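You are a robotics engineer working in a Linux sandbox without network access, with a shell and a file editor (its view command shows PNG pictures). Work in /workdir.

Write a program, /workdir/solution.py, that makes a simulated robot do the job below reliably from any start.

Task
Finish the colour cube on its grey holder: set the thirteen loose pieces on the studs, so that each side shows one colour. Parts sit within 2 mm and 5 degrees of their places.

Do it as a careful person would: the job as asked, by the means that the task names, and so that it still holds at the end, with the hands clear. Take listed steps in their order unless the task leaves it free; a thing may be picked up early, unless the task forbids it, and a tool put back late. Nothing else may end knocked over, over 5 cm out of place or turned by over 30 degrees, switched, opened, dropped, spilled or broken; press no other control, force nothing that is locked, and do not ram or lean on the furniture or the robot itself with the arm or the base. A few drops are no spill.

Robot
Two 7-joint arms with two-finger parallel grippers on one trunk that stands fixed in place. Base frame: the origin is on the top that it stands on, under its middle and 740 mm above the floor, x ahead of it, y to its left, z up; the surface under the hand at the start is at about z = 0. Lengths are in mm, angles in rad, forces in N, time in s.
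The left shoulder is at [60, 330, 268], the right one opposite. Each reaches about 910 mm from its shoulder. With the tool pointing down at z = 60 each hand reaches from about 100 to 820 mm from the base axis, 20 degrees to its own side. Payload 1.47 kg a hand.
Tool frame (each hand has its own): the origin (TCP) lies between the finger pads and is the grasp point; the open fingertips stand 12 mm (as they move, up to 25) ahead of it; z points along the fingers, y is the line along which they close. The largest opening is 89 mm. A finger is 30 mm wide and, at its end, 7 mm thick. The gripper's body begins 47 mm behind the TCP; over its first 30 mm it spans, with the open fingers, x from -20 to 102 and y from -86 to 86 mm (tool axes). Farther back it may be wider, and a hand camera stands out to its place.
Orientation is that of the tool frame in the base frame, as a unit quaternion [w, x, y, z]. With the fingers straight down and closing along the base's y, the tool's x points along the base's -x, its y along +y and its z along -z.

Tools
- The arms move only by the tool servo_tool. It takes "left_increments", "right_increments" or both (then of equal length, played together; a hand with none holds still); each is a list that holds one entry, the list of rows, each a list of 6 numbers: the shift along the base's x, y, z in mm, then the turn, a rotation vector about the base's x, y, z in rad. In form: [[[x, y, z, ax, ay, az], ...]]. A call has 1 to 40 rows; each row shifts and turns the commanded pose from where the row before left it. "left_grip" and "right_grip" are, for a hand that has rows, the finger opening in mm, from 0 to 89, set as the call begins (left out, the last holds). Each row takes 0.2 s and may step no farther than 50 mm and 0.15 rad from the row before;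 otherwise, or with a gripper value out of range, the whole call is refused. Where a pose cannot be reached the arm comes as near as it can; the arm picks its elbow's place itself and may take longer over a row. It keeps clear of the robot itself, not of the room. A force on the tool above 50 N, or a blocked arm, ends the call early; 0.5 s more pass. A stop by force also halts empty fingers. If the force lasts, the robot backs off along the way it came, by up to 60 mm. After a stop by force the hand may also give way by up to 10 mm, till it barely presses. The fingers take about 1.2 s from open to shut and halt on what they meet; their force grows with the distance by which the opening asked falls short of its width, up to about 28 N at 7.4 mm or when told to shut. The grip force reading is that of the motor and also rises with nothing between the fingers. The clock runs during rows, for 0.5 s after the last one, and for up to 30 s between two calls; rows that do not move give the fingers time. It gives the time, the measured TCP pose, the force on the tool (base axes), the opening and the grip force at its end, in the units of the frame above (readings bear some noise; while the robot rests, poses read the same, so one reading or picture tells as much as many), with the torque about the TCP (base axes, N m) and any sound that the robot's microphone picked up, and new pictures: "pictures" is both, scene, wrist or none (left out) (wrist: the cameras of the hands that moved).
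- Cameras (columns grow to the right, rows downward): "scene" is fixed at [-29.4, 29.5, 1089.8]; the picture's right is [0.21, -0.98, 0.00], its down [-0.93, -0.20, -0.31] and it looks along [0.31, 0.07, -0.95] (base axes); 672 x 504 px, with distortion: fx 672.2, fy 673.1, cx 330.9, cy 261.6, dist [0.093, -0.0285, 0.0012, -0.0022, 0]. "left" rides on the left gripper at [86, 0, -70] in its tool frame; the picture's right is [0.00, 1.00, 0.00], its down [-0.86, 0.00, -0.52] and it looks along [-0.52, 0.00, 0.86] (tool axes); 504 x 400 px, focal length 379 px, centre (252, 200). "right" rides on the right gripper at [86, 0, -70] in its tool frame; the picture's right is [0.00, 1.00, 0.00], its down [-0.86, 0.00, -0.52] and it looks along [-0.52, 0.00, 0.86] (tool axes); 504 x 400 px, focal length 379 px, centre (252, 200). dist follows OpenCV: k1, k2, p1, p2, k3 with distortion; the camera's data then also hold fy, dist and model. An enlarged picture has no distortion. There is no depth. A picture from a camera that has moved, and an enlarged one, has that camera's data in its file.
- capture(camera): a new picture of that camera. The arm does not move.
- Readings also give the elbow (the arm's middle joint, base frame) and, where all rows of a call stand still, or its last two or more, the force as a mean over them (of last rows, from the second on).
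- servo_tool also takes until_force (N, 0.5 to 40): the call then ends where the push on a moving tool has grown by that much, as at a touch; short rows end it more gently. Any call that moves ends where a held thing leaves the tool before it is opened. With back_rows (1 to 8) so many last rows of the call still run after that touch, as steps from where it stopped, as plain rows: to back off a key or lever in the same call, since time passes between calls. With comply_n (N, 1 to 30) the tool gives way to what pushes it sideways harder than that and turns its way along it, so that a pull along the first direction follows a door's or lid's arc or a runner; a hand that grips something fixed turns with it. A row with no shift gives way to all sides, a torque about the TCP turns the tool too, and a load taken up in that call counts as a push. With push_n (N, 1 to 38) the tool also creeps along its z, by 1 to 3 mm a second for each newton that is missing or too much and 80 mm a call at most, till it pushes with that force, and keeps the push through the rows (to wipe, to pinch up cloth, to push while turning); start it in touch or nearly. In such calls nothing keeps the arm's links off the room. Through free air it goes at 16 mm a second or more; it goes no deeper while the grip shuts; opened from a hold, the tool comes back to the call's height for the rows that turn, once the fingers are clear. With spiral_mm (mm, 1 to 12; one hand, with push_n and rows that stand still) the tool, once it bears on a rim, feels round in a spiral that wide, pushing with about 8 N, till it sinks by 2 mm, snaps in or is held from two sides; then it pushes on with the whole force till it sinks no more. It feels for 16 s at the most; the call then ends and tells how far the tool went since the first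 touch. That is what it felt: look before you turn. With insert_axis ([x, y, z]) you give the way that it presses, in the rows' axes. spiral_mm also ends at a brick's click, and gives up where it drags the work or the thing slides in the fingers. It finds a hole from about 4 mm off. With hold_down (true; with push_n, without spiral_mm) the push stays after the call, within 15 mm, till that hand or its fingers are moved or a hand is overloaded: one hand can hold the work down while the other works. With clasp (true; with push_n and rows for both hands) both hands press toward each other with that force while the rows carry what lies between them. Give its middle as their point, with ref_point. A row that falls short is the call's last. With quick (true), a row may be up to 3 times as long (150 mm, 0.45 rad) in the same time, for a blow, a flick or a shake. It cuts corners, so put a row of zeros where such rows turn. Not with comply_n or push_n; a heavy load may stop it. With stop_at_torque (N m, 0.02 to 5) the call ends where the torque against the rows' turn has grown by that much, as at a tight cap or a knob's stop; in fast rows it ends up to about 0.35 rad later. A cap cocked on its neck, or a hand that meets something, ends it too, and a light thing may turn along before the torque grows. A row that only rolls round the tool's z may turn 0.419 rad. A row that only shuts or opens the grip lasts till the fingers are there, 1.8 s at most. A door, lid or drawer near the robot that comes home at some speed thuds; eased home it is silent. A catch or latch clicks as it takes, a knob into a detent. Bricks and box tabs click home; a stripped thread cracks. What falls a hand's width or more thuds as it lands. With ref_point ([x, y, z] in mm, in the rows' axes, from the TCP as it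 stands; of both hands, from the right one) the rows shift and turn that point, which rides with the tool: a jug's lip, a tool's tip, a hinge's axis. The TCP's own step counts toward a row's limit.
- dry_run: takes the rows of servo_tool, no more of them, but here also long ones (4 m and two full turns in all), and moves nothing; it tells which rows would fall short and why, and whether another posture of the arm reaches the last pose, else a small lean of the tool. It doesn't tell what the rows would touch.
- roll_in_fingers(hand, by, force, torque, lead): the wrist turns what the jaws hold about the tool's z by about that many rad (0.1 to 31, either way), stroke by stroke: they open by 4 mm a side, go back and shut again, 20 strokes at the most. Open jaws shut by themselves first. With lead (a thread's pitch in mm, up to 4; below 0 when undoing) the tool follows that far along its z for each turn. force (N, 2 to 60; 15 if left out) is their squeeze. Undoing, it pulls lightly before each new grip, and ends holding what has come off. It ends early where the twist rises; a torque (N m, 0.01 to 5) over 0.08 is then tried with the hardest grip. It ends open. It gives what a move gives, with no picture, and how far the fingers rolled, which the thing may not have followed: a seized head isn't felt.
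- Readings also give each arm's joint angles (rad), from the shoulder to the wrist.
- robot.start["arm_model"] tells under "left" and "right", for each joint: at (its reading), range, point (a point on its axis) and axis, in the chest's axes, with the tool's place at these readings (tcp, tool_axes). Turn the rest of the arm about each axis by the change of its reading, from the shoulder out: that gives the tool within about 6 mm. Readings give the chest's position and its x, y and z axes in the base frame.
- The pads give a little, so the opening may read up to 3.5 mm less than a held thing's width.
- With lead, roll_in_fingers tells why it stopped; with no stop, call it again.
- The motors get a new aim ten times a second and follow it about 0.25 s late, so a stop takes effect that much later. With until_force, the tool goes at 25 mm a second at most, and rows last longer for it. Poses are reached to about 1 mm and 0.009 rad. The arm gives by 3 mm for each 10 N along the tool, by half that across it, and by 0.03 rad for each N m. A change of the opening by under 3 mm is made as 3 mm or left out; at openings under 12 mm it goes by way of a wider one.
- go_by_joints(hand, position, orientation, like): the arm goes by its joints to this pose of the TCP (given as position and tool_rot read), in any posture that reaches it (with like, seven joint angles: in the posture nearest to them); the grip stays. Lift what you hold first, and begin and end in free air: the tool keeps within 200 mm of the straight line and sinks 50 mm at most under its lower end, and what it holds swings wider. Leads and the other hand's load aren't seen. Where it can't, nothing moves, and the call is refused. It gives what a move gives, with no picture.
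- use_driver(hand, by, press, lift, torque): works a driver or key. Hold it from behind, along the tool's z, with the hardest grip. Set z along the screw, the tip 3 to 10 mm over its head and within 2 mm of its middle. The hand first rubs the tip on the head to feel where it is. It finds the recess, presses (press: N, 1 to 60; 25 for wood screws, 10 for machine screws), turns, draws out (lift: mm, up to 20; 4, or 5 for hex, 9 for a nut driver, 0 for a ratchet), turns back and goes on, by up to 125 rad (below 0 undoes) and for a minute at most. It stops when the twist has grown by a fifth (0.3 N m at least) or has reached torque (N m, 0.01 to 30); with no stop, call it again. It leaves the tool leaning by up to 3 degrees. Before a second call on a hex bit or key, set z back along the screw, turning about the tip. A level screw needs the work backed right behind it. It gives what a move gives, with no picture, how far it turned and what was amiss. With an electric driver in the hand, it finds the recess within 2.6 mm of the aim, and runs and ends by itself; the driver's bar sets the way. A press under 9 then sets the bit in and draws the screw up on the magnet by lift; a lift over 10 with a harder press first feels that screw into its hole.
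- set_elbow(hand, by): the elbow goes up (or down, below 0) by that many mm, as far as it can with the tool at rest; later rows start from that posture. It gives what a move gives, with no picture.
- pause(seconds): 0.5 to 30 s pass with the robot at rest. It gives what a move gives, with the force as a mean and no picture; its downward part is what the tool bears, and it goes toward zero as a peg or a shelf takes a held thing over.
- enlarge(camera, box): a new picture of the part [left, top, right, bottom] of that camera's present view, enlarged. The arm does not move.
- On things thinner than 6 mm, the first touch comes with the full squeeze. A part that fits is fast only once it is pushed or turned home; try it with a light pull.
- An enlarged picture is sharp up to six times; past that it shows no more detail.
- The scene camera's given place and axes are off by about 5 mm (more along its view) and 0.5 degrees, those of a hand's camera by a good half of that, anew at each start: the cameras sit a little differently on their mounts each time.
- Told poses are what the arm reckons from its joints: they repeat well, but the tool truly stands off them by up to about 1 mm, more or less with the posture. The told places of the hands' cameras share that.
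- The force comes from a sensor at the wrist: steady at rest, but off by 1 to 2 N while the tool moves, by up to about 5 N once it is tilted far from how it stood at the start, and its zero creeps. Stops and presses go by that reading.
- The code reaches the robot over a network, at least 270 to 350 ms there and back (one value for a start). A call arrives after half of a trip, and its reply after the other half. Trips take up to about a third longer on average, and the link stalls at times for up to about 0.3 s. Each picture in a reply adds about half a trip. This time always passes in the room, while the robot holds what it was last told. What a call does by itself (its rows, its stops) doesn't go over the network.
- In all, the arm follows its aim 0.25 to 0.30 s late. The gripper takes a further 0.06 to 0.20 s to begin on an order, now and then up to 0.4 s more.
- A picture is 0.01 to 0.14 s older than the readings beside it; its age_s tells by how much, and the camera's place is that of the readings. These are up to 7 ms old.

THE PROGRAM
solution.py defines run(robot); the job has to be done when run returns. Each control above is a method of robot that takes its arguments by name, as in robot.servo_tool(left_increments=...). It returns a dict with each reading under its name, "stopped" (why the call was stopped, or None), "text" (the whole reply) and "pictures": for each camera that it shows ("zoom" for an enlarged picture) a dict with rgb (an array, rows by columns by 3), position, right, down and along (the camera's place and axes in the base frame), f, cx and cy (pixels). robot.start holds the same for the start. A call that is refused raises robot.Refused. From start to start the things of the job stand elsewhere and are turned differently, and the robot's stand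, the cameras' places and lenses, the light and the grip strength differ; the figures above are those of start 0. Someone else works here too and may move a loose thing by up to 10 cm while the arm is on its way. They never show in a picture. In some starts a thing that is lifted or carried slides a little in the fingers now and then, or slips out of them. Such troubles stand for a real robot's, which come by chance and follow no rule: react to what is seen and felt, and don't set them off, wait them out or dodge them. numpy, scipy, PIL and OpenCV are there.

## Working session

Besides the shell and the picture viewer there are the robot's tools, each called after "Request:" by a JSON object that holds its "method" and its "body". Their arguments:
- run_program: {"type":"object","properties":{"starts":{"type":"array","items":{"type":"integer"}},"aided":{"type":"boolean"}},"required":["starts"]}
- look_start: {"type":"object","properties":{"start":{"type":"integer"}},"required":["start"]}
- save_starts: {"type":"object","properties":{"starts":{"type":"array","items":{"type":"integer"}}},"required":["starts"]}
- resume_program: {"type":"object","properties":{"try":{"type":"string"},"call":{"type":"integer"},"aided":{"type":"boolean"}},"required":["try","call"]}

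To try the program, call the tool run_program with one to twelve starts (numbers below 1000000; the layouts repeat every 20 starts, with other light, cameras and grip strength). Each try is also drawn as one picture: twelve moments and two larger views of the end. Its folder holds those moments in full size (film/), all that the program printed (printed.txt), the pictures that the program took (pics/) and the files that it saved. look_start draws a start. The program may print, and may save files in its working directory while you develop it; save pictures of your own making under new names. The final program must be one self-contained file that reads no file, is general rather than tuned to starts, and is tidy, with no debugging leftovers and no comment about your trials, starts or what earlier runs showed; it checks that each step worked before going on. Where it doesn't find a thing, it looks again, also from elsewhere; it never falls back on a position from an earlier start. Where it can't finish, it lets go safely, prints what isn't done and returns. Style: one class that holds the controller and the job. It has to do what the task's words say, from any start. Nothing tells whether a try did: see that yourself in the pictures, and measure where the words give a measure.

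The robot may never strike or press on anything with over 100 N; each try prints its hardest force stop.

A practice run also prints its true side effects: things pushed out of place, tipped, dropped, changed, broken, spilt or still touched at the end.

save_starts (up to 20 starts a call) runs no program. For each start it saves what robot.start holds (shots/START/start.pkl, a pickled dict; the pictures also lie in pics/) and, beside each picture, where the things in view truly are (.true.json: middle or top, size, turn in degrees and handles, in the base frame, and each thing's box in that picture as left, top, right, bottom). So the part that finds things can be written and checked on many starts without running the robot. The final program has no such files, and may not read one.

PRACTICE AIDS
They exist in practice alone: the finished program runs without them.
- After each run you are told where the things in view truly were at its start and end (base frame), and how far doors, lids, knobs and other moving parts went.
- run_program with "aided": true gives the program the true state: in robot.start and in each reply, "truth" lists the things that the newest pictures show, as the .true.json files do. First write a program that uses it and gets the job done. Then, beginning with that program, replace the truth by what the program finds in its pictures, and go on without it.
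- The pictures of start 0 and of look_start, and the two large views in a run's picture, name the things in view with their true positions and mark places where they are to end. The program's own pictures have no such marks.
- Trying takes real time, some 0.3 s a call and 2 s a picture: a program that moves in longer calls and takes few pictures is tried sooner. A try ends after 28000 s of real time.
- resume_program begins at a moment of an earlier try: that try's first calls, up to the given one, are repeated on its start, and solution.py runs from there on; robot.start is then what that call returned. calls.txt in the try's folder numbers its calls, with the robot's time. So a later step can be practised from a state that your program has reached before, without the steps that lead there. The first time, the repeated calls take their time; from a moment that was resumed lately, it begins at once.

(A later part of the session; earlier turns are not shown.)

View /workdir/view/a.png

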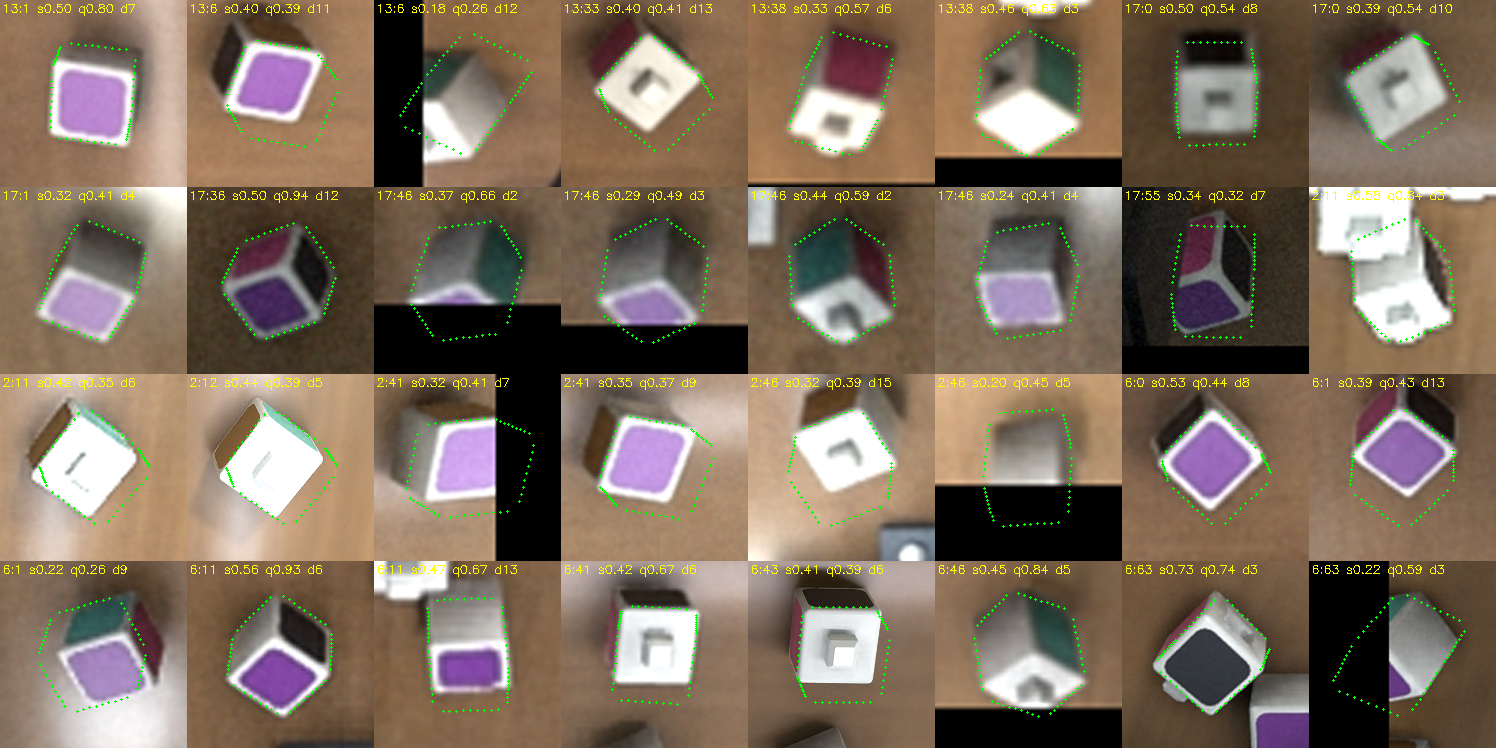

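```bash
cd /workdir && ls && ls dev runs && cat dev/base.py && cat dev/vis.py
```

```text
dev
pics
runs
shots
solution.py
start0
view
dev:
base.py
cal.pkl
col.pkl
geo.pkl
geo.py
geo2.py
lay.py
multi.py
sheet.py
show.py
t_cube.py
t_geo3.py
t_piece.py
vis.py

runs:
002_start0
003_start0
004_start0
005_start9
006_start9
007_start13
007_start17
007_start2
007_start6
import numpy as np, pickle, time, cv2
from scipy.spatial.transform import Rotation as Rot
np.set_printoptions(precision=2,suppress=True,linewidth=200)
def rot(q): return Rot.from_quat([q[1],q[2],q[3],q[0]])
DOWN=np.diag([-1.,1,-1])
def R_of(yaw,pitch=0):
    return Rot.from_euler('z',yaw,degrees=True).as_matrix()@Rot.from_euler('y',pitch,degrees=True).as_matrix()@DOWN
class C:
    def __init__(s,r):
        s.r=r; s.last=r.start; s.log=[]
        s.cmd={h:(np.array(s.last[h+'_position']),rot(s.last[h+'_tool_rot']).as_matrix()) for h in ('left','right')}
    def sync(s,h):
        s.cmd[h]=(np.array(s.last[h+'_position']),rot(s.last[h+'_tool_rot']).as_matrix())
    def show(s,h,tag=''):
        l=s.last; p,R=s.cmd[h]
        e=np.array(l[h+'_position'])-p; w=(rot(l[h+'_tool_rot'])*Rot.from_matrix(R).inv()).as_rotvec()*1000
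        extra=[x for x in l['text'].split('\n') if not x.startswith(('left','right','chest','t:'))]
        print(tag,'t',l['t'],'p',l[h+'_position'],'e',e,'w',w.round(0),'F',l[h+'_force'],'o',l[h+'_opening'],l[h+'_gripper_force'],(l['stopped'] or '')[:40],[x[:150] for x in extra if not x.startswith('stopped')] or '')
    def move(s,h,p=None,R=None,grip=None,pictures='none',step=40,hold=0,tag='',quiet=False,**k):
        p0,R0=s.cmd[h]
        p=p0 if p is None else np.array(p,float); R=R0 if R is None else R
        d=p-p0; w=Rot.from_matrix(R@R0.T).as_rotvec()
        n=int(max(1,np.ceil(np.linalg.norm(d)/step),np.ceil(np.linalg.norm(w)/0.14)))
        a={h+'_increments':[[list(np.r_[d,w]/n)]*n+[[0]*6]*hold]}
        if grip is not None: a[h+'_grip']=grip
        s.last=s.r.servo_tool(pictures=pictures,**a,**k)
        s.cmd[h]=(p,R)
        if not quiet: s.show(h,tag)
        if s.last['stopped'] or k: s.sync(h)
        if pictures!='none': s.keep(h,s.last['pictures'][h],tag)
        return s.last
    def keep(s,h,pic,tag):
        s.log.append(dict(pic,hand=h,tag=tag,tcp=s.last[h+'_position'],q=s.last[h+'_tool_rot'],opening=s.last[h+'_opening'],joints=s.last[h+'_joint angles']))
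    def zoom(s,h,box,tag=''):
        z=s.r.enlarge(camera=h,box=[int(b) for b in box]); s.keep(h,z['pictures']['zoom'],tag)
    def save(s):
        pickle.dump(s.log,open('log.pkl','wb'))
def aim(P,yaw,pitch,dist):
    R=R_of(yaw,pitch); cam=np.array(P,float)-dist*R@np.array([-0.517,0,0.856])
    return cam-R@np.array([86,0,-70]),R
from scipy.optimize import least_squares
def fk(m,q):
    R=np.eye(3); t=np.zeros(3)
    for p,a,d in zip(m['point'],m['axis'],np.array(q)-m['at']):
        Q=Rot.from_rotvec(np.array(a)/np.linalg.norm(a)*d).as_matrix(); t=t+R@(np.array(p)-Q@p); R=R@Q
    return t+R@m['tcp']+[0,0,268.1],R@np.array(m['tool_axes']).T
def ik(m,h,p,R):
    s=1 if h=='right' else -1
    az=np.arctan2(p[1]+s*330,p[0]-60); yaw=np.arctan2(-R[0,1],R[1,1])
    q0=np.array([s*az,0,0,2.,0,1.,(s*(az-yaw))%(2*np.pi)-np.pi])
    def f(q):
        P,Q=fk(m,q); return np.r_[P-p,200*Rot.from_matrix(Q@R.T).as_rotvec(),50*q[2]]
    r=least_squares(f,q0); return r.x,r.cost
def joints(c,h,p,R,**k):
    q,cost=ik(c.r.start['arm_model'][h],h,np.array(p,float),R); x,y,z,w=Rot.from_matrix(R).as_quat()
    t=c.last['t']
    try:
        c.last=c.r.go_by_joints(hand=h,position=[float(v) for v in p],orientation=[w,x,y,z],like=[float(v) for v in q]); c.cmd[h]=(np.array(p,float),R)
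        c.show(h,'J'); print('   want',q,round(cost,1),'got',c.last[h+'_joint angles'],'dt',round(c.last['t']-t,1)); return True
    except c.r.Refused as e: print('refused',p,q,e); return False
import itertools
from types import SimpleNamespace

import cv2
import numpy as np
from scipy.optimize import least_squares
from scipy.spatial.transform import Rotation

HALF = np.array([12.2, 12.2, 12.5])
BEVEL = 1.3
PITCH = 25.0
DECK = 18.0
STICKER, STICKER_CORNER = 10.3, 4.0
UP = np.array([0.0, 0.0, 1.0])
FACES = np.array([[1, 0, 0], [0, 1, 0], [-1, 0, 0], [0, -1, 0], [0, 0, 1], [0, 0, -1]], float)
BODY_CONTRAST = np.array([-0.9, 0.0, 1.6])
STICKER_CONTRAST = np.array([-0.2, -0.5, -0.3])


def turn(x=0.0, y=0.0, z=0.0):
    return Rotation.from_rotvec([x, y, z]).as_matrix()


def unit(v):
    return v / np.linalg.norm(v, axis=-1, keepdims=True)


def project(view, points):
    q = (points - view.eye) @ view.axes
    return view.f * q[..., :2] / np.maximum(q[..., 2:], 1.0) + view.centre


def in_picture(view, pixels, margin=2):
    rows, columns = view.rgb.shape[:2]
    return ((pixels >= margin) & (pixels <= np.array([columns, rows]) - 1 - margin)).all(-1)


def sample(image, pixels):
    flat = pixels.reshape(-1, 2).astype(np.float32)
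    padded = np.resize(flat, (len(flat) // 1024 + 1, 1024, 2))
    values = cv2.remap(image, padded, None, cv2.INTER_LINEAR, borderMode=cv2.BORDER_REPLICATE)
    return values.reshape(-1, *image.shape[2:])[:len(flat)].reshape(*pixels.shape[:-1], *image.shape[2:])


def blocked(eye, points, boxes, length=1.0):
    hit = np.zeros(len(points), bool)
    for origin, axes, half in boxes:
        start, step = (eye - origin) @ axes, (points - eye) @ axes + 1e-9
        a, b = (-half - start) / step, (half - start) / step
        near, far = np.minimum(a, b).max(1), np.maximum(a, b).min(1)
        hit |= (near < far) & (near < length) & (far > 0)
    return hit


def face_axes(normal):
    across = np.roll(normal, 1)
    return across, np.cross(normal, across)


def outline(eye, origin, axes, stickers=(), body=True):
    """rows: point, tangent, outward, contrast"""
    eye = (eye - origin) @ axes
    parts = [np.zeros((0, 4, 3))]

    def add(*columns):
        parts.append(np.stack(np.broadcast_arrays(*columns), 1))

    for a, b in itertools.combinations(FACES, 2):
        if not body or a @ b != 0:
            continue
        along = np.cross(a, b)
        core = (a + b) * (HALF - BEVEL)
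        sight = eye - core
        if (sight @ a) * (sight @ b) < 0:
            out = unit(np.cross(along, sight))
            out *= np.sign(out @ (a + b))
            add(core + BEVEL * out + np.linspace(-9, 9, 9)[:, None] * along, along, out, BODY_CONTRAST)
    for normal in FACES[list(stickers)]:
        centre = normal * (HALF + 0.1)
        if unit(eye - centre) @ normal > 0.25:
            u, v = face_axes(normal)
            straight = STICKER - STICKER_CORNER
            for out, along in ((u, v), (v, -u), (-u, -v), (-v, u)):
                add(centre + STICKER * out + np.linspace(-straight, straight, 6)[:, None] * along,
                    along, out, STICKER_CONTRAST)
                diagonal = unit(out + along)
                add((centre + straight * (out + along) + STICKER_CORNER * diagonal)[None],
                    unit(along - out), diagonal, STICKER_CONTRAST)
    edges = np.concatenate(parts)
    edges[:, :3] = edges[:, :3] @ axes.T
    edges[:, 0] += origin
    return edges


def edge_normals(view, edges):
    pixels = project(view, edges[:, 0])
    along = unit(project(view, edges[:, 0] + 0.1 * edges[:, 1]) - pixels)
    normal = along[:, ::-1] * [1, -1]
    outward = project(view, edges[:, 0] + 0.1 * edges[:, 2]) - pixels
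    return pixels, along, normal * np.sign((normal * outward).sum(1))[:, None]


def pixels_per_mm(view, point):
    return view.f / max((point - view.eye) @ view.axes[:, 2], 1.0)


def search(view, model, origin, guesses, shifts, step):
    """Best of the orientations `guesses` and offsets `shifts`."""
    reach = max(0.8, 0.6 * step * pixels_per_mm(view, origin))
    image = cv2.GaussianBlur(view.rgb, (0, 0), 0.7 * reach)
    best = (-np.inf, origin, guesses[0])
    for axes in guesses:
        edges = model(origin, axes)
        if len(edges) < 12:
            continue
        normal = edge_normals(view, edges)[2] * reach
        pixels = project(view, edges[:, 0] + shifts[:, None])
        inner, outer = sample(image, pixels - normal), sample(image, pixels + normal)
        strength = ((inner - outer) * edges[:, 3]).sum(-1) / ((inner + outer).mean(-1) + 30)
        score = np.tanh(4 * strength).mean(1)
        if score.max() > best[0]:
            best = (score.max(), origin + shifts[score.argmax()], axes)
    return best


def find_edges(view, edges, span):
    pixels, along, normal = edge_normals(view, edges)
    scale = pixels_per_mm(view, edges[:, 0].mean(0))
    count = int(np.ceil(max(1.5, span * scale) * 2)) + 2
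    offsets = np.arange(-count, count + 1) / 2
    line = pixels[:, None] + offsets[:, None] * normal[:, None]
    profile = np.mean([sample(view.smooth, line + k * scale * along[:, None]) for k in (-0.6, 0, 0.6)], 0)
    level = (profile * edges[:, None, 3]).sum(-1)
    slope = (level[:, :-2] - level[:, 2:])
    peak = (slope * np.exp(-0.5 * (offsets[1:-1] / offsets[-1]) ** 2))[:, 1:-1].argmax(1) + 1
    rows = np.arange(len(edges))
    before, top, after = slope[rows, peak - 1], slope[rows, peak], slope[rows, peak + 1]
    shift = np.clip(0.5 * (before - after) / np.minimum(before - 2 * top + after, -1e-6), -1, 1)
    found = pixels + (offsets[peak + 1] + shift / 2)[:, None] * normal
    good = (top > 1.0 + 0.025 * profile.mean((1, 2))) & (top >= np.maximum(before, after) - 0.1)
    return found, normal, good


def refine(view, model, origin, axes, freedom, frame=np.eye(3), spans=(2.5, 1.5, 0.8)):
    def pose(x):
        x = x * freedom
        return origin + frame @ x[:3], turn(*frame @ x[3:]) @ axes

    x, support = np.zeros(6), 0.0
    scale = pixels_per_mm(view, origin)
    noise = max(0.3, 0.1 * scale)
    for span in spans:
        place, attitude = pose(x)
        edges = model(place, attitude)
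        if len(edges) < 12:
            return 0.0, place, attitude
        found, normal, good = find_edges(view, edges, span)
        local = (edges[good, 0] - place) @ attitude

        def misfit(x):
            place, attitude = pose(x)
            return np.r_[((project(view, local @ attitude.T + place) - found[good]) * normal[good]).sum(1) / noise, x]

        result = least_squares(misfit, x, loss="soft_l1" if span == spans[0] else "cauchy", max_nfev=15)
        x = result.x
        support = np.sum(np.abs(result.fun[:-6]) * noise < max(0.7, 0.45 * scale)) / len(edges)
    return (support, *pose(x))


def grid(radius, step, axes=np.eye(3)[:2]):
    ticks = np.arange(-int(radius / step), int(radius / step) + 1) * step
    return np.array(list(itertools.product(ticks, repeat=len(axes)))) @ axes


def make_view(picture, mount=np.zeros(6)):
    axes = np.array([picture["right"], picture["down"], picture["along"]]).T
    rgb = picture["rgb"].astype(np.float32)
    return SimpleNamespace(rgb=rgb, smooth=cv2.GaussianBlur(rgb, (0, 0), 0.8), f=picture["f"],
                           centre=np.array([picture["cx"], picture["cy"]]) - 0.5,
                           eye=picture["position"] + axes @ mount[:3], axes=axes @ turn(*mount[3:]))


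BUILT = [(i, j, 0) for i in (-1, 0, 1) for j in (-1, 0, 1)] + [(0, 0, 1), (1, 0, 1), (-1, 0, 1), (0, 1, 1), (0, -1, 1)]


def cell_centre(origin, axes, cell):
    return origin + axes @ (np.array(cell) * PITCH + [0, 0, DECK + HALF[2]])


def cube_outline(view, cells, origin, axes):
    parts = []
    boxes = {c: (cell_centre(origin, axes, c), axes, HALF + 0.5) for c in cells}
    for cell, box in boxes.items():
        stickers = [k for k in range(4) if FACES[k] @ cell == 1]
        others = [b for c, b in boxes.items() if c != cell]
        edges = outline(view.eye, box[0], axes, stickers)
        body = edges[:, 3, 2] > 0
        parts.append(edges[~np.where(body, blocked(view.eye, edges[:, 0] + edges[:, 2], others, 9), blocked(view.eye, edges[:, 0], others))])
    edges = np.concatenate(parts)
    return edges[in_picture(view, project(view, edges[:, 0]), 4)]


MAP_STEP = 4.0
MAP = np.stack(np.meshgrid(np.arange(-40, 800, MAP_STEP), np.arange(-800, 800, MAP_STEP), [0.0], indexing="ij"), -1)[:, :, 0]


def tint(rgb):
    red, green, blue = np.moveaxis(np.log(rgb + 8), -1, 0)
    return np.stack([blue - red, 1.5 * green - 0.75 * (red + blue)], -1)


def off_table(view):
    """0 where the picture shows bare wood, 1 where it shows anything else."""
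    tints = tint(view.smooth)
    wood = tints[(tints[..., 0] < -0.3) & (np.abs(tints[..., 1]) < 0.25)]
    if len(wood) < 100:
        return np.ones(tints.shape[:2], np.float32)
    return np.clip(np.linalg.norm(tints - np.median(wood, 0), axis=-1) / 0.2 - 1, 0, 1).astype(np.float32)


def disc_mean(image, seen, inner, outer):
    radius = np.linalg.norm(grid(outer, MAP_STEP), axis=1)
    side = int(round(len(radius) ** 0.5))
    kernel = ((radius >= inner) & (radius <= outer)).reshape(side, side).astype(np.float32)
    weight = cv2.filter2D(seen.astype(np.float32), -1, kernel, borderType=cv2.BORDER_CONSTANT)
    total = cv2.filter2D(image * seen, -1, kernel, borderType=cv2.BORDER_CONSTANT)
    return total / np.maximum(weight, 0.5), weight / kernel.sum()


def finger_boxes(tcp, tool, opening):
    tip = np.interp(opening, [0, 20, 40, 60, 89], [24.6, 25.4, 24.4, 21.3, 12.4])
    return [(tcp + tool @ [0, side * (opening / 2 + wide), tip - back - 40], tool, np.array([deep, wide + 1, 42]))
            for side in (-1, 1) for wide, back, deep in ((5, 0, 17), (8, 15, 18), (22, 35, 21))]


def spots(view, boxes):
    points = MAP + HALF * UP
    pixels = project(view, points)
    seen = in_picture(view, pixels)
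    seen[seen] = ~blocked(view.eye, points[seen], boxes)
    thing = sample(off_table(view), pixels)
    core, core_seen = disc_mean(thing, seen, 0, 13)
    ring, ring_seen = disc_mean(thing, seen, 24, 34)
    score = (core - ring) * (core > 0.5) * (core_seen > 0.95) * (ring_seen > 0.4)
    peaks = (score > 0.3) & (score == cv2.dilate(score, np.ones((9, 9))))
    out = []
    for p, s in sorted(zip(points[peaks].tolist(), score[peaks]), key=lambda t: -t[1]):
        if all(np.linalg.norm(np.array(p) - q) > 16 for q, _ in out):
            out.append((np.array(p), s))
    return out


ON_TABLE = np.array([5, 5, 0.3, 0.003, 0.003, 0.3])


def fit_piece(view, origin, boxes, radius=8):
    def model(o, a, stickers=()):
        e = outline(view.eye, o, a, stickers)
        return e[in_picture(view, project(view, e[:, 0]), 3) & ~blocked(view.eye, e[:, 0], boxes, 9)]
    s, o, a = search(view, model, origin, [turn(z=k) for k in np.radians(np.arange(0, 90, 7.5))], grid(radius, 1.5), 1.5)
    q, o, a = refine(view, model, o, a, ON_TABLE)
    return s, q, o, a


RING = np.array([(u, v) for u in (-7.5, -3.75, 0, 3.75, 7.5) for v in (-7.5, -3.75, 0, 3.75, 7.5) if max(abs(u), abs(v)) > 7]) * 0.97


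def face_colour(view, origin, axes, k, boxes):
    n = FACES[k]; u, v = face_axes(n)
    pts = origin + (n * HALF + RING @ np.array([u, v])) @ axes.T
    cosine = unit(view.eye - pts.mean(0)) @ (axes @ n)
    pix = project(view, pts); ok = in_picture(view, pix) & ~blocked(view.eye, pts, boxes)
    if cosine < 0.2 or ok.mean() < 0.7:
        return None
    t = np.linspace(-6, 6, 5)
    rim = np.concatenate([n * HALF * 0.995 + s * 11.25 * a + t[:, None] * b for s in (-1, 1) for a, b in ((u, v), (v, u))]) @ axes.T + origin
    return np.median(sample(view.smooth, pix[ok]), 0), np.median(sample(view.rgb, project(view, rim)), 0), cosine
```

```bash
cd /workdir && cat solution.py && cat dev/t_cube.py dev/t_piece.py dev/show.py dev/sheet.py dev/lay.py dev/multi.py
```

```text
import numpy as np, pickle, time, cv2
from scipy.spatial.transform import Rotation as Rot
np.set_printoptions(precision=2,suppress=True,linewidth=200)
def rot(q): return Rot.from_quat([q[1],q[2],q[3],q[0]])
DOWN=np.diag([-1.,1,-1])
def R_of(yaw,pitch=0):
    return Rot.from_euler('z',yaw,degrees=True).as_matrix()@Rot.from_euler('y',pitch,degrees=True).as_matrix()@DOWN
class C:
    def __init__(s,r):
        s.r=r; s.last=r.start; s.log=[]
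        s.cmd={h:(np.array(s.last[h+'_position']),rot(s.last[h+'_tool_rot']).as_matrix()) for h in ('left','right')}
    def sync(s,h):
        s.cmd[h]=(np.array(s.last[h+'_position']),rot(s.last[h+'_tool_rot']).as_matrix())
    def show(s,h,tag=''):
        l=s.last; p,R=s.cmd[h]
        e=np.array(l[h+'_position'])-p; w=(rot(l[h+'_tool_rot'])*Rot.from_matrix(R).inv()).as_rotvec()*1000
        extra=[x for x in l['text'].split('\n') if not x.startswith(('left','right','chest','t:'))]
        print(tag,'t',l['t'],'p',l[h+'_position'],'e',e,'w',w.round(0),'F',l[h+'_force'],'o',l[h+'_opening'],l[h+'_gripper_force'],(l['stopped'] or '')[:40],[x[:150] for x in extra if not x.startswith('stopped')] or '')
    def move(s,h,p=None,R=None,grip=None,pictures='none',step=40,hold=0,tag='',quiet=False,**k):
        p0,R0=s.cmd[h]
        p=p0 if p is None else np.array(p,float); R=R0 if R is None else R
        d=p-p0; w=Rot.from_matrix(R@R0.T).as_rotvec()
        n=int(max(1,np.ceil(np.linalg.norm(d)/step),np.ceil(np.linalg.norm(w)/0.14)))
        a={h+'_increments':[[list(np.r_[d,w]/n)]*n+[[0]*6]*hold]}
        if grip is not None: a[h+'_grip']=grip
        s.last=s.r.servo_tool(pictures=pictures,**a,**k)
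        s.cmd[h]=(p,R)
        if not quiet: s.show(h,tag)
        if s.last['stopped'] or k: s.sync(h)
        if pictures!='none': s.keep(h,s.last['pictures'][h],tag)
        return s.last
    def keep(s,h,pic,tag):
        s.log.append(dict(pic,hand=h,tag=tag,tcp=s.last[h+'_position'],q=s.last[h+'_tool_rot'],opening=s.last[h+'_opening'],joints=s.last[h+'_joint angles']))
    def zoom(s,h,box,tag=''):
        z=s.r.enlarge(camera=h,box=[int(b) for b in box]); s.keep(h,z['pictures']['zoom'],tag)
    def save(s):
        pickle.dump(s.log,open('log.pkl','wb'))
def aim(P,yaw,pitch,dist):
    R=R_of(yaw,pitch); cam=np.array(P,float)-dist*R@np.array([-0.517,0,0.856])
    return cam-R@np.array([86,0,-70]),R
from scipy.optimize import least_squares
def fk(m,q):
    R=np.eye(3); t=np.zeros(3)
    for p,a,d in zip(m['point'],m['axis'],np.array(q)-m['at']):
        Q=Rot.from_rotvec(np.array(a)/np.linalg.norm(a)*d).as_matrix(); t=t+R@(np.array(p)-Q@p); R=R@Q
    return t+R@m['tcp']+[0,0,268.1],R@np.array(m['tool_axes']).T
def ik(m,h,p,R):
    s=1 if h=='right' else -1
    az=np.arctan2(p[1]+s*330,p[0]-60); yaw=np.arctan2(-R[0,1],R[1,1])
    q0=np.array([s*az,0,0,2.,0,1.,(s*(az-yaw))%(2*np.pi)-np.pi])
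    def f(q):
        P,Q=fk(m,q); return np.r_[P-p,200*Rot.from_matrix(Q@R.T).as_rotvec(),50*q[2]]
    r=least_squares(f,q0); return r.x,r.cost
def joints(c,h,p,R,**k):
    q,cost=ik(c.r.start['arm_model'][h],h,np.array(p,float),R); x,y,z,w=Rot.from_matrix(R).as_quat()
    t=c.last['t']
    try:
        c.last=c.r.go_by_joints(hand=h,position=[float(v) for v in p],orientation=[w,x,y,z],like=[float(v) for v in q]); c.cmd[h]=(np.array(p,float),R)
        return True
    except c.r.Refused as e: print('refused',p,q,e); return False
def proj(l,P):
    q=(np.array(P,float)-l['position'])@np.array([l['right'],l['down'],l['along']]).T; return np.array([l['cx']+l['f']*q[0]/q[2],l['cy']+l['f']*q[1]/q[2]]),q[2]
def run(robot):
    c=C(robot); c.show=lambda *a:None
    T=[t for t in robot.start['truth'] if 'piece' in t['name']]
    lf=[t for t in robot.start['truth'] if 'leaf' in t['name']][0]
    cx,cy=lf['centre'][0]-294,lf['centre'][1]
    def shot(h,tag):
        c.last=robot.pause(seconds=.5); r=robot.capture(camera=h); c.keep(h,r['pictures'][h],tag); c.log[-1]['truth']=r.get('truth'); return r
    def zoom(h,r,P,size,tag):
        l=r['pictures'][h]; uv,d=proj(l,P); w=max(84,size*l['f']/d*1.26); hh=w/1.26
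        if not(20<uv[0]<484 and 20<uv[1]<290): return False
        a=np.clip(uv[0]-w/2,0,504-w); b=np.clip(uv[1]-hh/2,0,400-hh)
        c.zoom(h,[a,b,a+w,b+hh],tag); c.log[-1]['truth']=r.get('truth'); c.log[-1]['aim']=P; return True
    def park(h): joints(c,h,[380,260 if cy<-40 else cy+300,380] if h=='left' else [380,-420,380],R_of(270 if h=='left' else -270))
    park('left'); h='right'
    joints(c,h,[394,-30,400],R_of(-180)); shot(h,'overview')
    for h,s in (('right',-1),('left',1)):
        if h=='left': park('right')
        views=[([cx,cy+s*60,300],s*90),([cx+140,cy+s*200,300],s*180),([cx+30,cy+s*300,300],s*270)]
        for p,yaw in views:
            if joints(c,h,p,R_of(yaw)):
                r=shot(h,'survey'); n=0
                for t in r['truth']:
                    if 'piece' in t['name'] and n<4: n+=zoom(h,r,t['centre'],70,'piece')
        joints(c,h,[cx,cy,250],R_of(s*270))
        for k in (3,2,1,0):
            R=R_of(s*90*k); c.move(h,np.array([cx,cy,135])+R@[49,0,0],R,quiet=True); r=shot(h,'cube')
        side=[t for t in T if (t['centre'][1]-cy)*s>60 and np.hypot(t['centre'][0]-60,t['centre'][1]-s*330)>250 and t['centre'][0]<cx+130]
        pick=[t for t in side if 'stud' in t['name']][:1]+[t for t in side if 'stud' not in t['name']][:1]
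        c.move(h,[cx,cy,200],R_of(s*90),quiet=True)
        for t in pick:
            g=(t['yaw']+45)%90-45+s*90; p=np.array(t['centre'][:2])
            c.move(h,[*p,200],R_of(g),grip=40,quiet=True)
            c.move(h,[*p,85],quiet=True); r=shot(h,'pre'); zoom(h,r,[*p,14],60,'prez')
            c.move(h,[*p,41],step=10,quiet=True); c.move(h,grip=10,hold=4,quiet=True)
            c.move(h,[*p,90],step=20,quiet=True); r=shot(h,'held'); c.zoom(h,[176,195,328,315],'heldz')
            c.move(h,[cx,cy,140+25],R_of(s*90),step=20,quiet=True); c.move(h,[cx,cy,140],quiet=True); r=shot(h,'held2'); c.zoom(h,[176,195,328,315],'held2z')
            c.move(h,[*p,140],R_of(g,10),quiet=True); c.move(h,grip=60,hold=5,quiet=True); c.move(h,[*p,160],R_of(g),quiet=True)
            r=shot(h,'dropped'); zoom(h,r,[*p,14],110,'dropz')
            print([(x['name'],x['centre'],x['yaw'],x['tilt']) for x in r['truth'] if 'piece' in x['name'] and np.hypot(*(x['centre'][:2]-p))<45],p,t['yaw'],c.log[-4]['opening'])
        c.move(h,c.cmd[h][0]*[1,1,0]+[0,0,300],grip=89,quiet=True)
    c.save()
import pickle,glob,sys,time,json
import vis
from vis import *
from lay import truth
np.set_printoptions(precision=2,suppress=True,linewidth=200)
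out={}
for f in sorted(glob.glob('runs/007*/log.pkl')):
    st=int(f.split('start')[1].split('/')[0]); L=pickle.load(open(f,'rb')); lf=[t for t in truth(st) if 'leaf' in t['name']][0]
    for h in ('right','left'):
        t0=time.time(); pics=[l for l in L if l['tag']=='cube' and l['hand']==h]; poses=[]
        o0=np.array([lf['centre'][0]-294,lf['centre'][1],0.])
        for l in pics:
            v=make_view(l); m=lambda o,a:cube_outline(v,BUILT,o,a)
            s,o,a=search(v,m,o0,[turn(z=k) for k in np.radians([-6,-3,0,3,6])],grid(20,2),2)
            q,o,a=refine(v,m,o,a,np.array([5,5,4,.005,.005,.1])); poses.append((o,a,v,q))
        def obs_of(v,o,a,span):
            e=cube_outline(v,BUILT,o,a); fd,n,g=find_edges(v,e,span); return (e[g,0]-o)@a,fd[g],n[g],e[g,3,2]>0
        obs=[obs_of(v,o,a,.8) for o,a,v,q in poses]
        def mis(x):
            r=[x[:3]/3,x[3:6]/.005,x[11:]/.03,[x[9]/3,x[10]/.01]]
            for k,((o,a,v,q),(P,fd,n,b)) in enumerate(zip(poses,obs)):
                w=SimpleNamespace(f=v.f,centre=v.centre,eye=v.eye+v.axes@x[:3]+x[11+3*k:14+3*k],axes=v.axes@turn(*x[3:6]))
                r.append(((project(w,(P*(1+x[10]*0))@turn(z=x[8]).T+[x[6],x[7],0])-fd)*n).sum(1)/.4)
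            return np.concatenate(r)
        x=np.zeros(23); x[6:8]=np.mean([p[0][:2] for p in poses],0)
        r=least_squares(mis,x,loss='soft_l1',x_scale='jac'); x=r.x
        print(st,h,'q',np.array([p[3] for p in poses]),'mount',x[:3],x[3:6]*1000,'cube',x[6:8],np.degrees(x[8]).round(2),'rms',np.std(r.fun[20:]).round(2),round(time.time()-t0,1),'shift',np.abs(x[11:]).max().round(2))
        out[st,h]=x
pickle.dump(out,open('dev/cal.pkl','wb'))
ims=[]
for (o,a,v,q) in poses[:2]:
    im=cv2.resize(v.rgb[100:380,110:394,::-1].astype(np.uint8),None,fx=2.6,fy=2.6,interpolation=2); im=cv2.convertScaleAbs(im,alpha=1.4)
    for p in project(v,cube_outline(v,BUILT,o,a)[:,0]): cv2.circle(im,tuple(np.round((p+.5-[110,100])*2.6-.5).astype(int).tolist()),1,(0,255,0),-1)
    ims.append(im)
cv2.imwrite('view/a.png',np.hstack(ims))
import pickle,glob,sys,time,json
from vis import *
from lay import truth
np.set_printoptions(precision=2,suppress=True,linewidth=200)
cal=pickle.load(open('dev/cal.pkl','rb'))
CELLS=[(1,1,1),(1,-1,1),(-1,1,1),(-1,-1,1),(0,0,2),(-1,0,2),(1,0,2),(0,1,2),(0,-1,2),(1,1,2),(1,-1,2),(-1,1,2),(-1,-1,2)]
SIDE=['brown','black','pink','teal']
import vis,show
rows=[];col=[];ims=[]
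for f in sorted(glob.glob('runs/007*/log.pkl')):
    st=int(f.split('start')[1].split('/')[0]); L=pickle.load(open(f,'rb')); T0=[t for t in json.load(open(f'shots/{st}/pics/000_scene.true.json'))['things'] if 'piece' in t['name']]; assert len(T0)==13
    for i,l in enumerate(L):
        if l['tag'] not in('survey','overview','piece','pre','prez'): continue
        x=cal[st,l['hand']]; v=make_view(l,x[:6]); q=l['q']; tool=Rotation.from_quat([*q[1:],q[0]]).as_matrix()
        boxes=finger_boxes(np.array(l['tcp']),tool,l['opening'])+[(cell_centre(np.r_[x[6:8],0],np.eye(3),c),np.eye(3),HALF+1) for c in BUILT]
        T=[t for t in l['truth'] if 'piece' in t['name']]; t0=time.time()
        cand=spots(v,boxes) if l['tag'] in('survey','overview','pre') else [(np.r_[l['aim'][:2],12.5]+[2,-2,0],1)]
        hit=set()
        for p,sc in cand:
            s,q,o,a=fit_piece(v,p,boxes)
            d=[np.hypot(*(t['centre'][:2]-o[:2])) for t in T]; k=int(np.argmin(d)) if T else 0
            if T and d[k]<15:
                t=T[k]; hit.add(k); yaw=np.degrees(np.arctan2(a[1,0],a[0,0])); dy=(yaw-t['yaw']+45)%90-45
                rows.append((l['tag'],st,i,1,sc,s,q,d[k],dy))
                if (d[k]>5.5 or abs(dy)>6 or q<.45): ims.append(show.crop(vis,v,o,outline(v.eye,o,a),f"{st}:{i} s{s:.2f} q{q:.2f} d{d[k]:.0f}"))
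                m=[j for j,u in enumerate(T0) if u['centre']==t['centre']]
                if m and abs(dy)<8 and d[k]<6:
                    cell=CELLS[m[0]]; n=int(round((yaw-t['yaw']-90)/90))%4
                    for face in range(5):
                        c=face_colour(v,o,a,face,boxes)
                        if c is not None:
                            sd=(face+n)%4
                            name=('purple' if cell[2]==2 else 'white') if face==4 else SIDE[sd] if FACES[sd]@cell==1 else 'white'
                            col.append((name,l['tag'],st,l['hand'],i,face,*c))
            else: rows.append((l['tag'],st,i,0,sc,s,q,o[0],o[1]))
        if l['tag'] in('survey','overview','pre'):
            for k,t in enumerate(T):
                P=np.array([t['centre']]); 
                if k not in hit and in_picture(v,project(v,P),20).all() and not blocked(v.eye,P,boxes).any(): print('miss',st,i,t['name'],t['centre'],project(v,P))
pickle.dump(col,open('dev/col.pkl','wb'))
for tag in ('overview','survey','piece','pre','prez'):
    R=np.array([r[1:] for r in rows if r[0]==tag]); g=R[R[:,2]==1]; b=R[R[:,2]==0]
    print(tag,len(g),'spot',np.percentile(g[:,3],[0,10,50]),'s',np.percentile(g[:,4],[0,10,50]),'q',np.percentile(g[:,5],[0,10,50]),'d',np.percentile(g[:,6],[50,90,100]),'yaw',np.percentile(np.abs(g[:,7]),[50,90,100]))
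    if len(b): print('   false',len(b),'s',np.sort(b[:,4])[-6:],'q',np.sort(b[:,5])[-6:]); print(b[np.argsort(-b[:,4]*b[:,5])[:3]])
    print(g[(g[:,6]>5)|(np.abs(g[:,7])>6)][:8])
show.sheet(ims[:32])
import cv2,numpy as np
def crop(m,v,o,edges,text,size=44,w=187):
    c=m.project(v,o); r=size/2*m.pixels_per_mm(v,o)*1.4; k=w/(2*r)
    M=np.array([[k,0,w/2-k*c[0]],[0,k,w/2-k*c[1]]]); im=cv2.warpAffine(np.clip(v.rgb[...,::-1]*1.4,0,255).astype(np.uint8),M,(w,w),flags=cv2.INTER_CUBIC)
    if len(edges):
        for p in (m.project(v,edges[:,0])-c)*k+w/2: cv2.circle(im,(int(p[0]),int(p[1])),1,(0,255,0),-1)
    cv2.putText(im,text,(2,12),0,.4,(0,255,255),1); return im
def sheet(ims,cols=8,name='view/a.png'):
    ims=list(ims)
    while len(ims)%cols: ims.append(0*ims[0])
    cv2.imwrite(name,np.vstack([np.hstack(ims[k:k+cols]) for k in range(0,len(ims),cols)]))
import pickle,sys,cv2,numpy as np
L=pickle.load(open(sys.argv[1]+'/log.pkl','rb')); idx=eval(sys.argv[2]) if len(sys.argv)>2 else range(len(L))
cols=int(sys.argv[3]) if len(sys.argv)>3 else 4
box=eval(sys.argv[4]) if len(sys.argv)>4 else (0,0,504,400)
w=1500//cols; ims=[]
for i in idx:
    im=np.ascontiguousarray(L[i]['rgb'][box[1]:box[3],box[0]:box[2],::-1]); im=cv2.resize(im,(w,w*im.shape[0]//im.shape[1]),interpolation=cv2.INTER_AREA if w<im.shape[1] else cv2.INTER_CUBIC)
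    im=cv2.convertScaleAbs(im,alpha=1.3); cv2.putText(im,f"{i} {L[i].get('tag','')}",(3,14),0,.5,(0,255,255),1); ims.append(im)
while len(ims)%cols: ims.append(0*ims[0])
cv2.imwrite('view/a.png',np.vstack([np.hstack(ims[k:k+cols]) for k in range(0,len(ims),cols)]))
import json,pickle,numpy as np,cv2
np.set_printoptions(precision=0,suppress=True)
def truth(i):
    T={}
    for c in ['scene','left','right']:
        for t in json.load(open(f'shots/{i}/pics/000_{c}.true.json'))['things']:
            T[(t['name'],tuple(t['centre']))]=t
    return list(T.values())
if __name__=='__main__':
  ims=[]
  for i in range(20):
    d=pickle.load(open(f'shots/{i}/start.pkl','rb')); T=truth(i)
    P=np.array([t['centre'][:2] for t in T if 'piece' in t['name']]); lf=[t for t in T if 'leaf' in t['name']][0]
    ball=[t['centre'][:2] for t in T if 'ball' in t['name']]
    near=[p.tolist() for p in P if min(np.hypot(*(p-[60,330])),np.hypot(*(p-[60,-330])))<190 or np.hypot(*(p-[20,0]))<150]
    print(i,'near',near,'leafgap',(lf['centre'][0]-96-P[:,0].max()),'ball',np.hypot(*(P-ball[0]).T).min().round() if ball else None,'elbow',d['left_elbow'],d['right_elbow'])
    p=d['pictures']['scene']; xs=np.linspace(900,-200,220); ys=np.linspace(900,-900,360)
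    W=np.stack(np.broadcast_arrays(xs[:,None],ys[None,:],0),-1); M=np.array([p['right'],p['down'],p['along']])
    q=(W-p['position'])@M.T
    uv,_=cv2.projectPoints(q.reshape(-1,3),np.zeros(3),np.zeros(3),np.array([[p['f'],0,p['cx']],[0,p['fy'],p['cy']],[0,0,1]]),p['dist'])
    uv=uv.reshape(220,360,2).astype(np.float32); uv[np.hypot(q[...,0],q[...,1])>.9*q[...,2]]=-1
    im=cv2.remap(p['rgb'][...,::-1].copy(),uv[...,0],uv[...,1],1); im=cv2.convertScaleAbs(im,alpha=1.5)
    for y in (500,600,700): cv2.line(im,((900-y)//5,0),((900-y)//5,220),(0,255,255),1)
    cv2.line(im,(0,20),(360,20),(0,255,255),1); cv2.putText(im,str(i),(330,210),0,.6,(0,255,0),2); ims.append(im)
  cv2.imwrite('view/a.png',np.vstack([np.hstack(ims[k:k+4]) for k in range(0,20,4)]))
import pickle,sys,cv2,numpy as np,glob
ims=[]; tags=sys.argv[2].split(','); cols=int(sys.argv[3]); w=1500//cols; n=int(sys.argv[4]) if len(sys.argv)>4 else 99
for f in sorted(glob.glob(sys.argv[1]+'/log.pkl')):
    L=pickle.load(open(f,'rb')); k=0
    for i,l in enumerate(L):
        if l['tag'] in tags and k<n:
            k+=1; im=cv2.resize(np.ascontiguousarray(l['rgb'][...,::-1]),(w,w*400//504),interpolation=cv2.INTER_AREA); cv2.putText(im,f"{f.split('/')[1][9:]}:{i}",(3,14),0,.5,(0,255,255),1); ims.append(im)
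while len(ims)%cols: ims.append(0*ims[0])
cv2.imwrite('view/a.png',np.vstack([np.hstack(ims[k:k+cols]) for k in range(0,len(ims),cols)]))
```

View /workdir/start0/pics/000_scene.png

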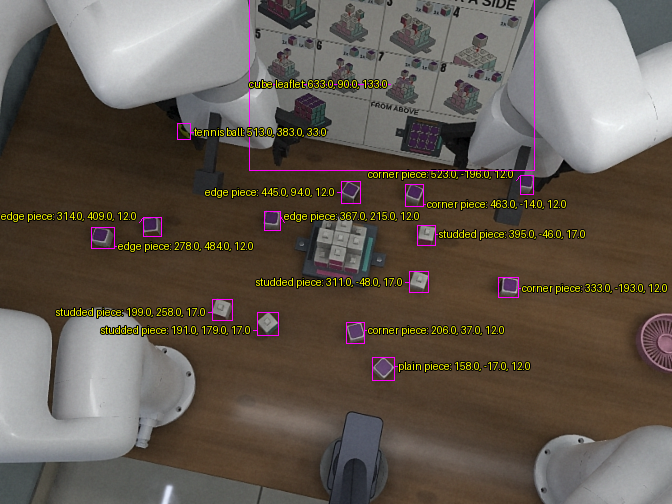

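```bash
cd /workdir && python3 dev/multi.py 'runs/007*' overview,survey 4 4 && cp view/a.png view/b.png && python3 dev/multi.py 'runs/007*' cube,pre,prez,held,heldz,held2,held2z 6 12
```

```text
(no output)
```

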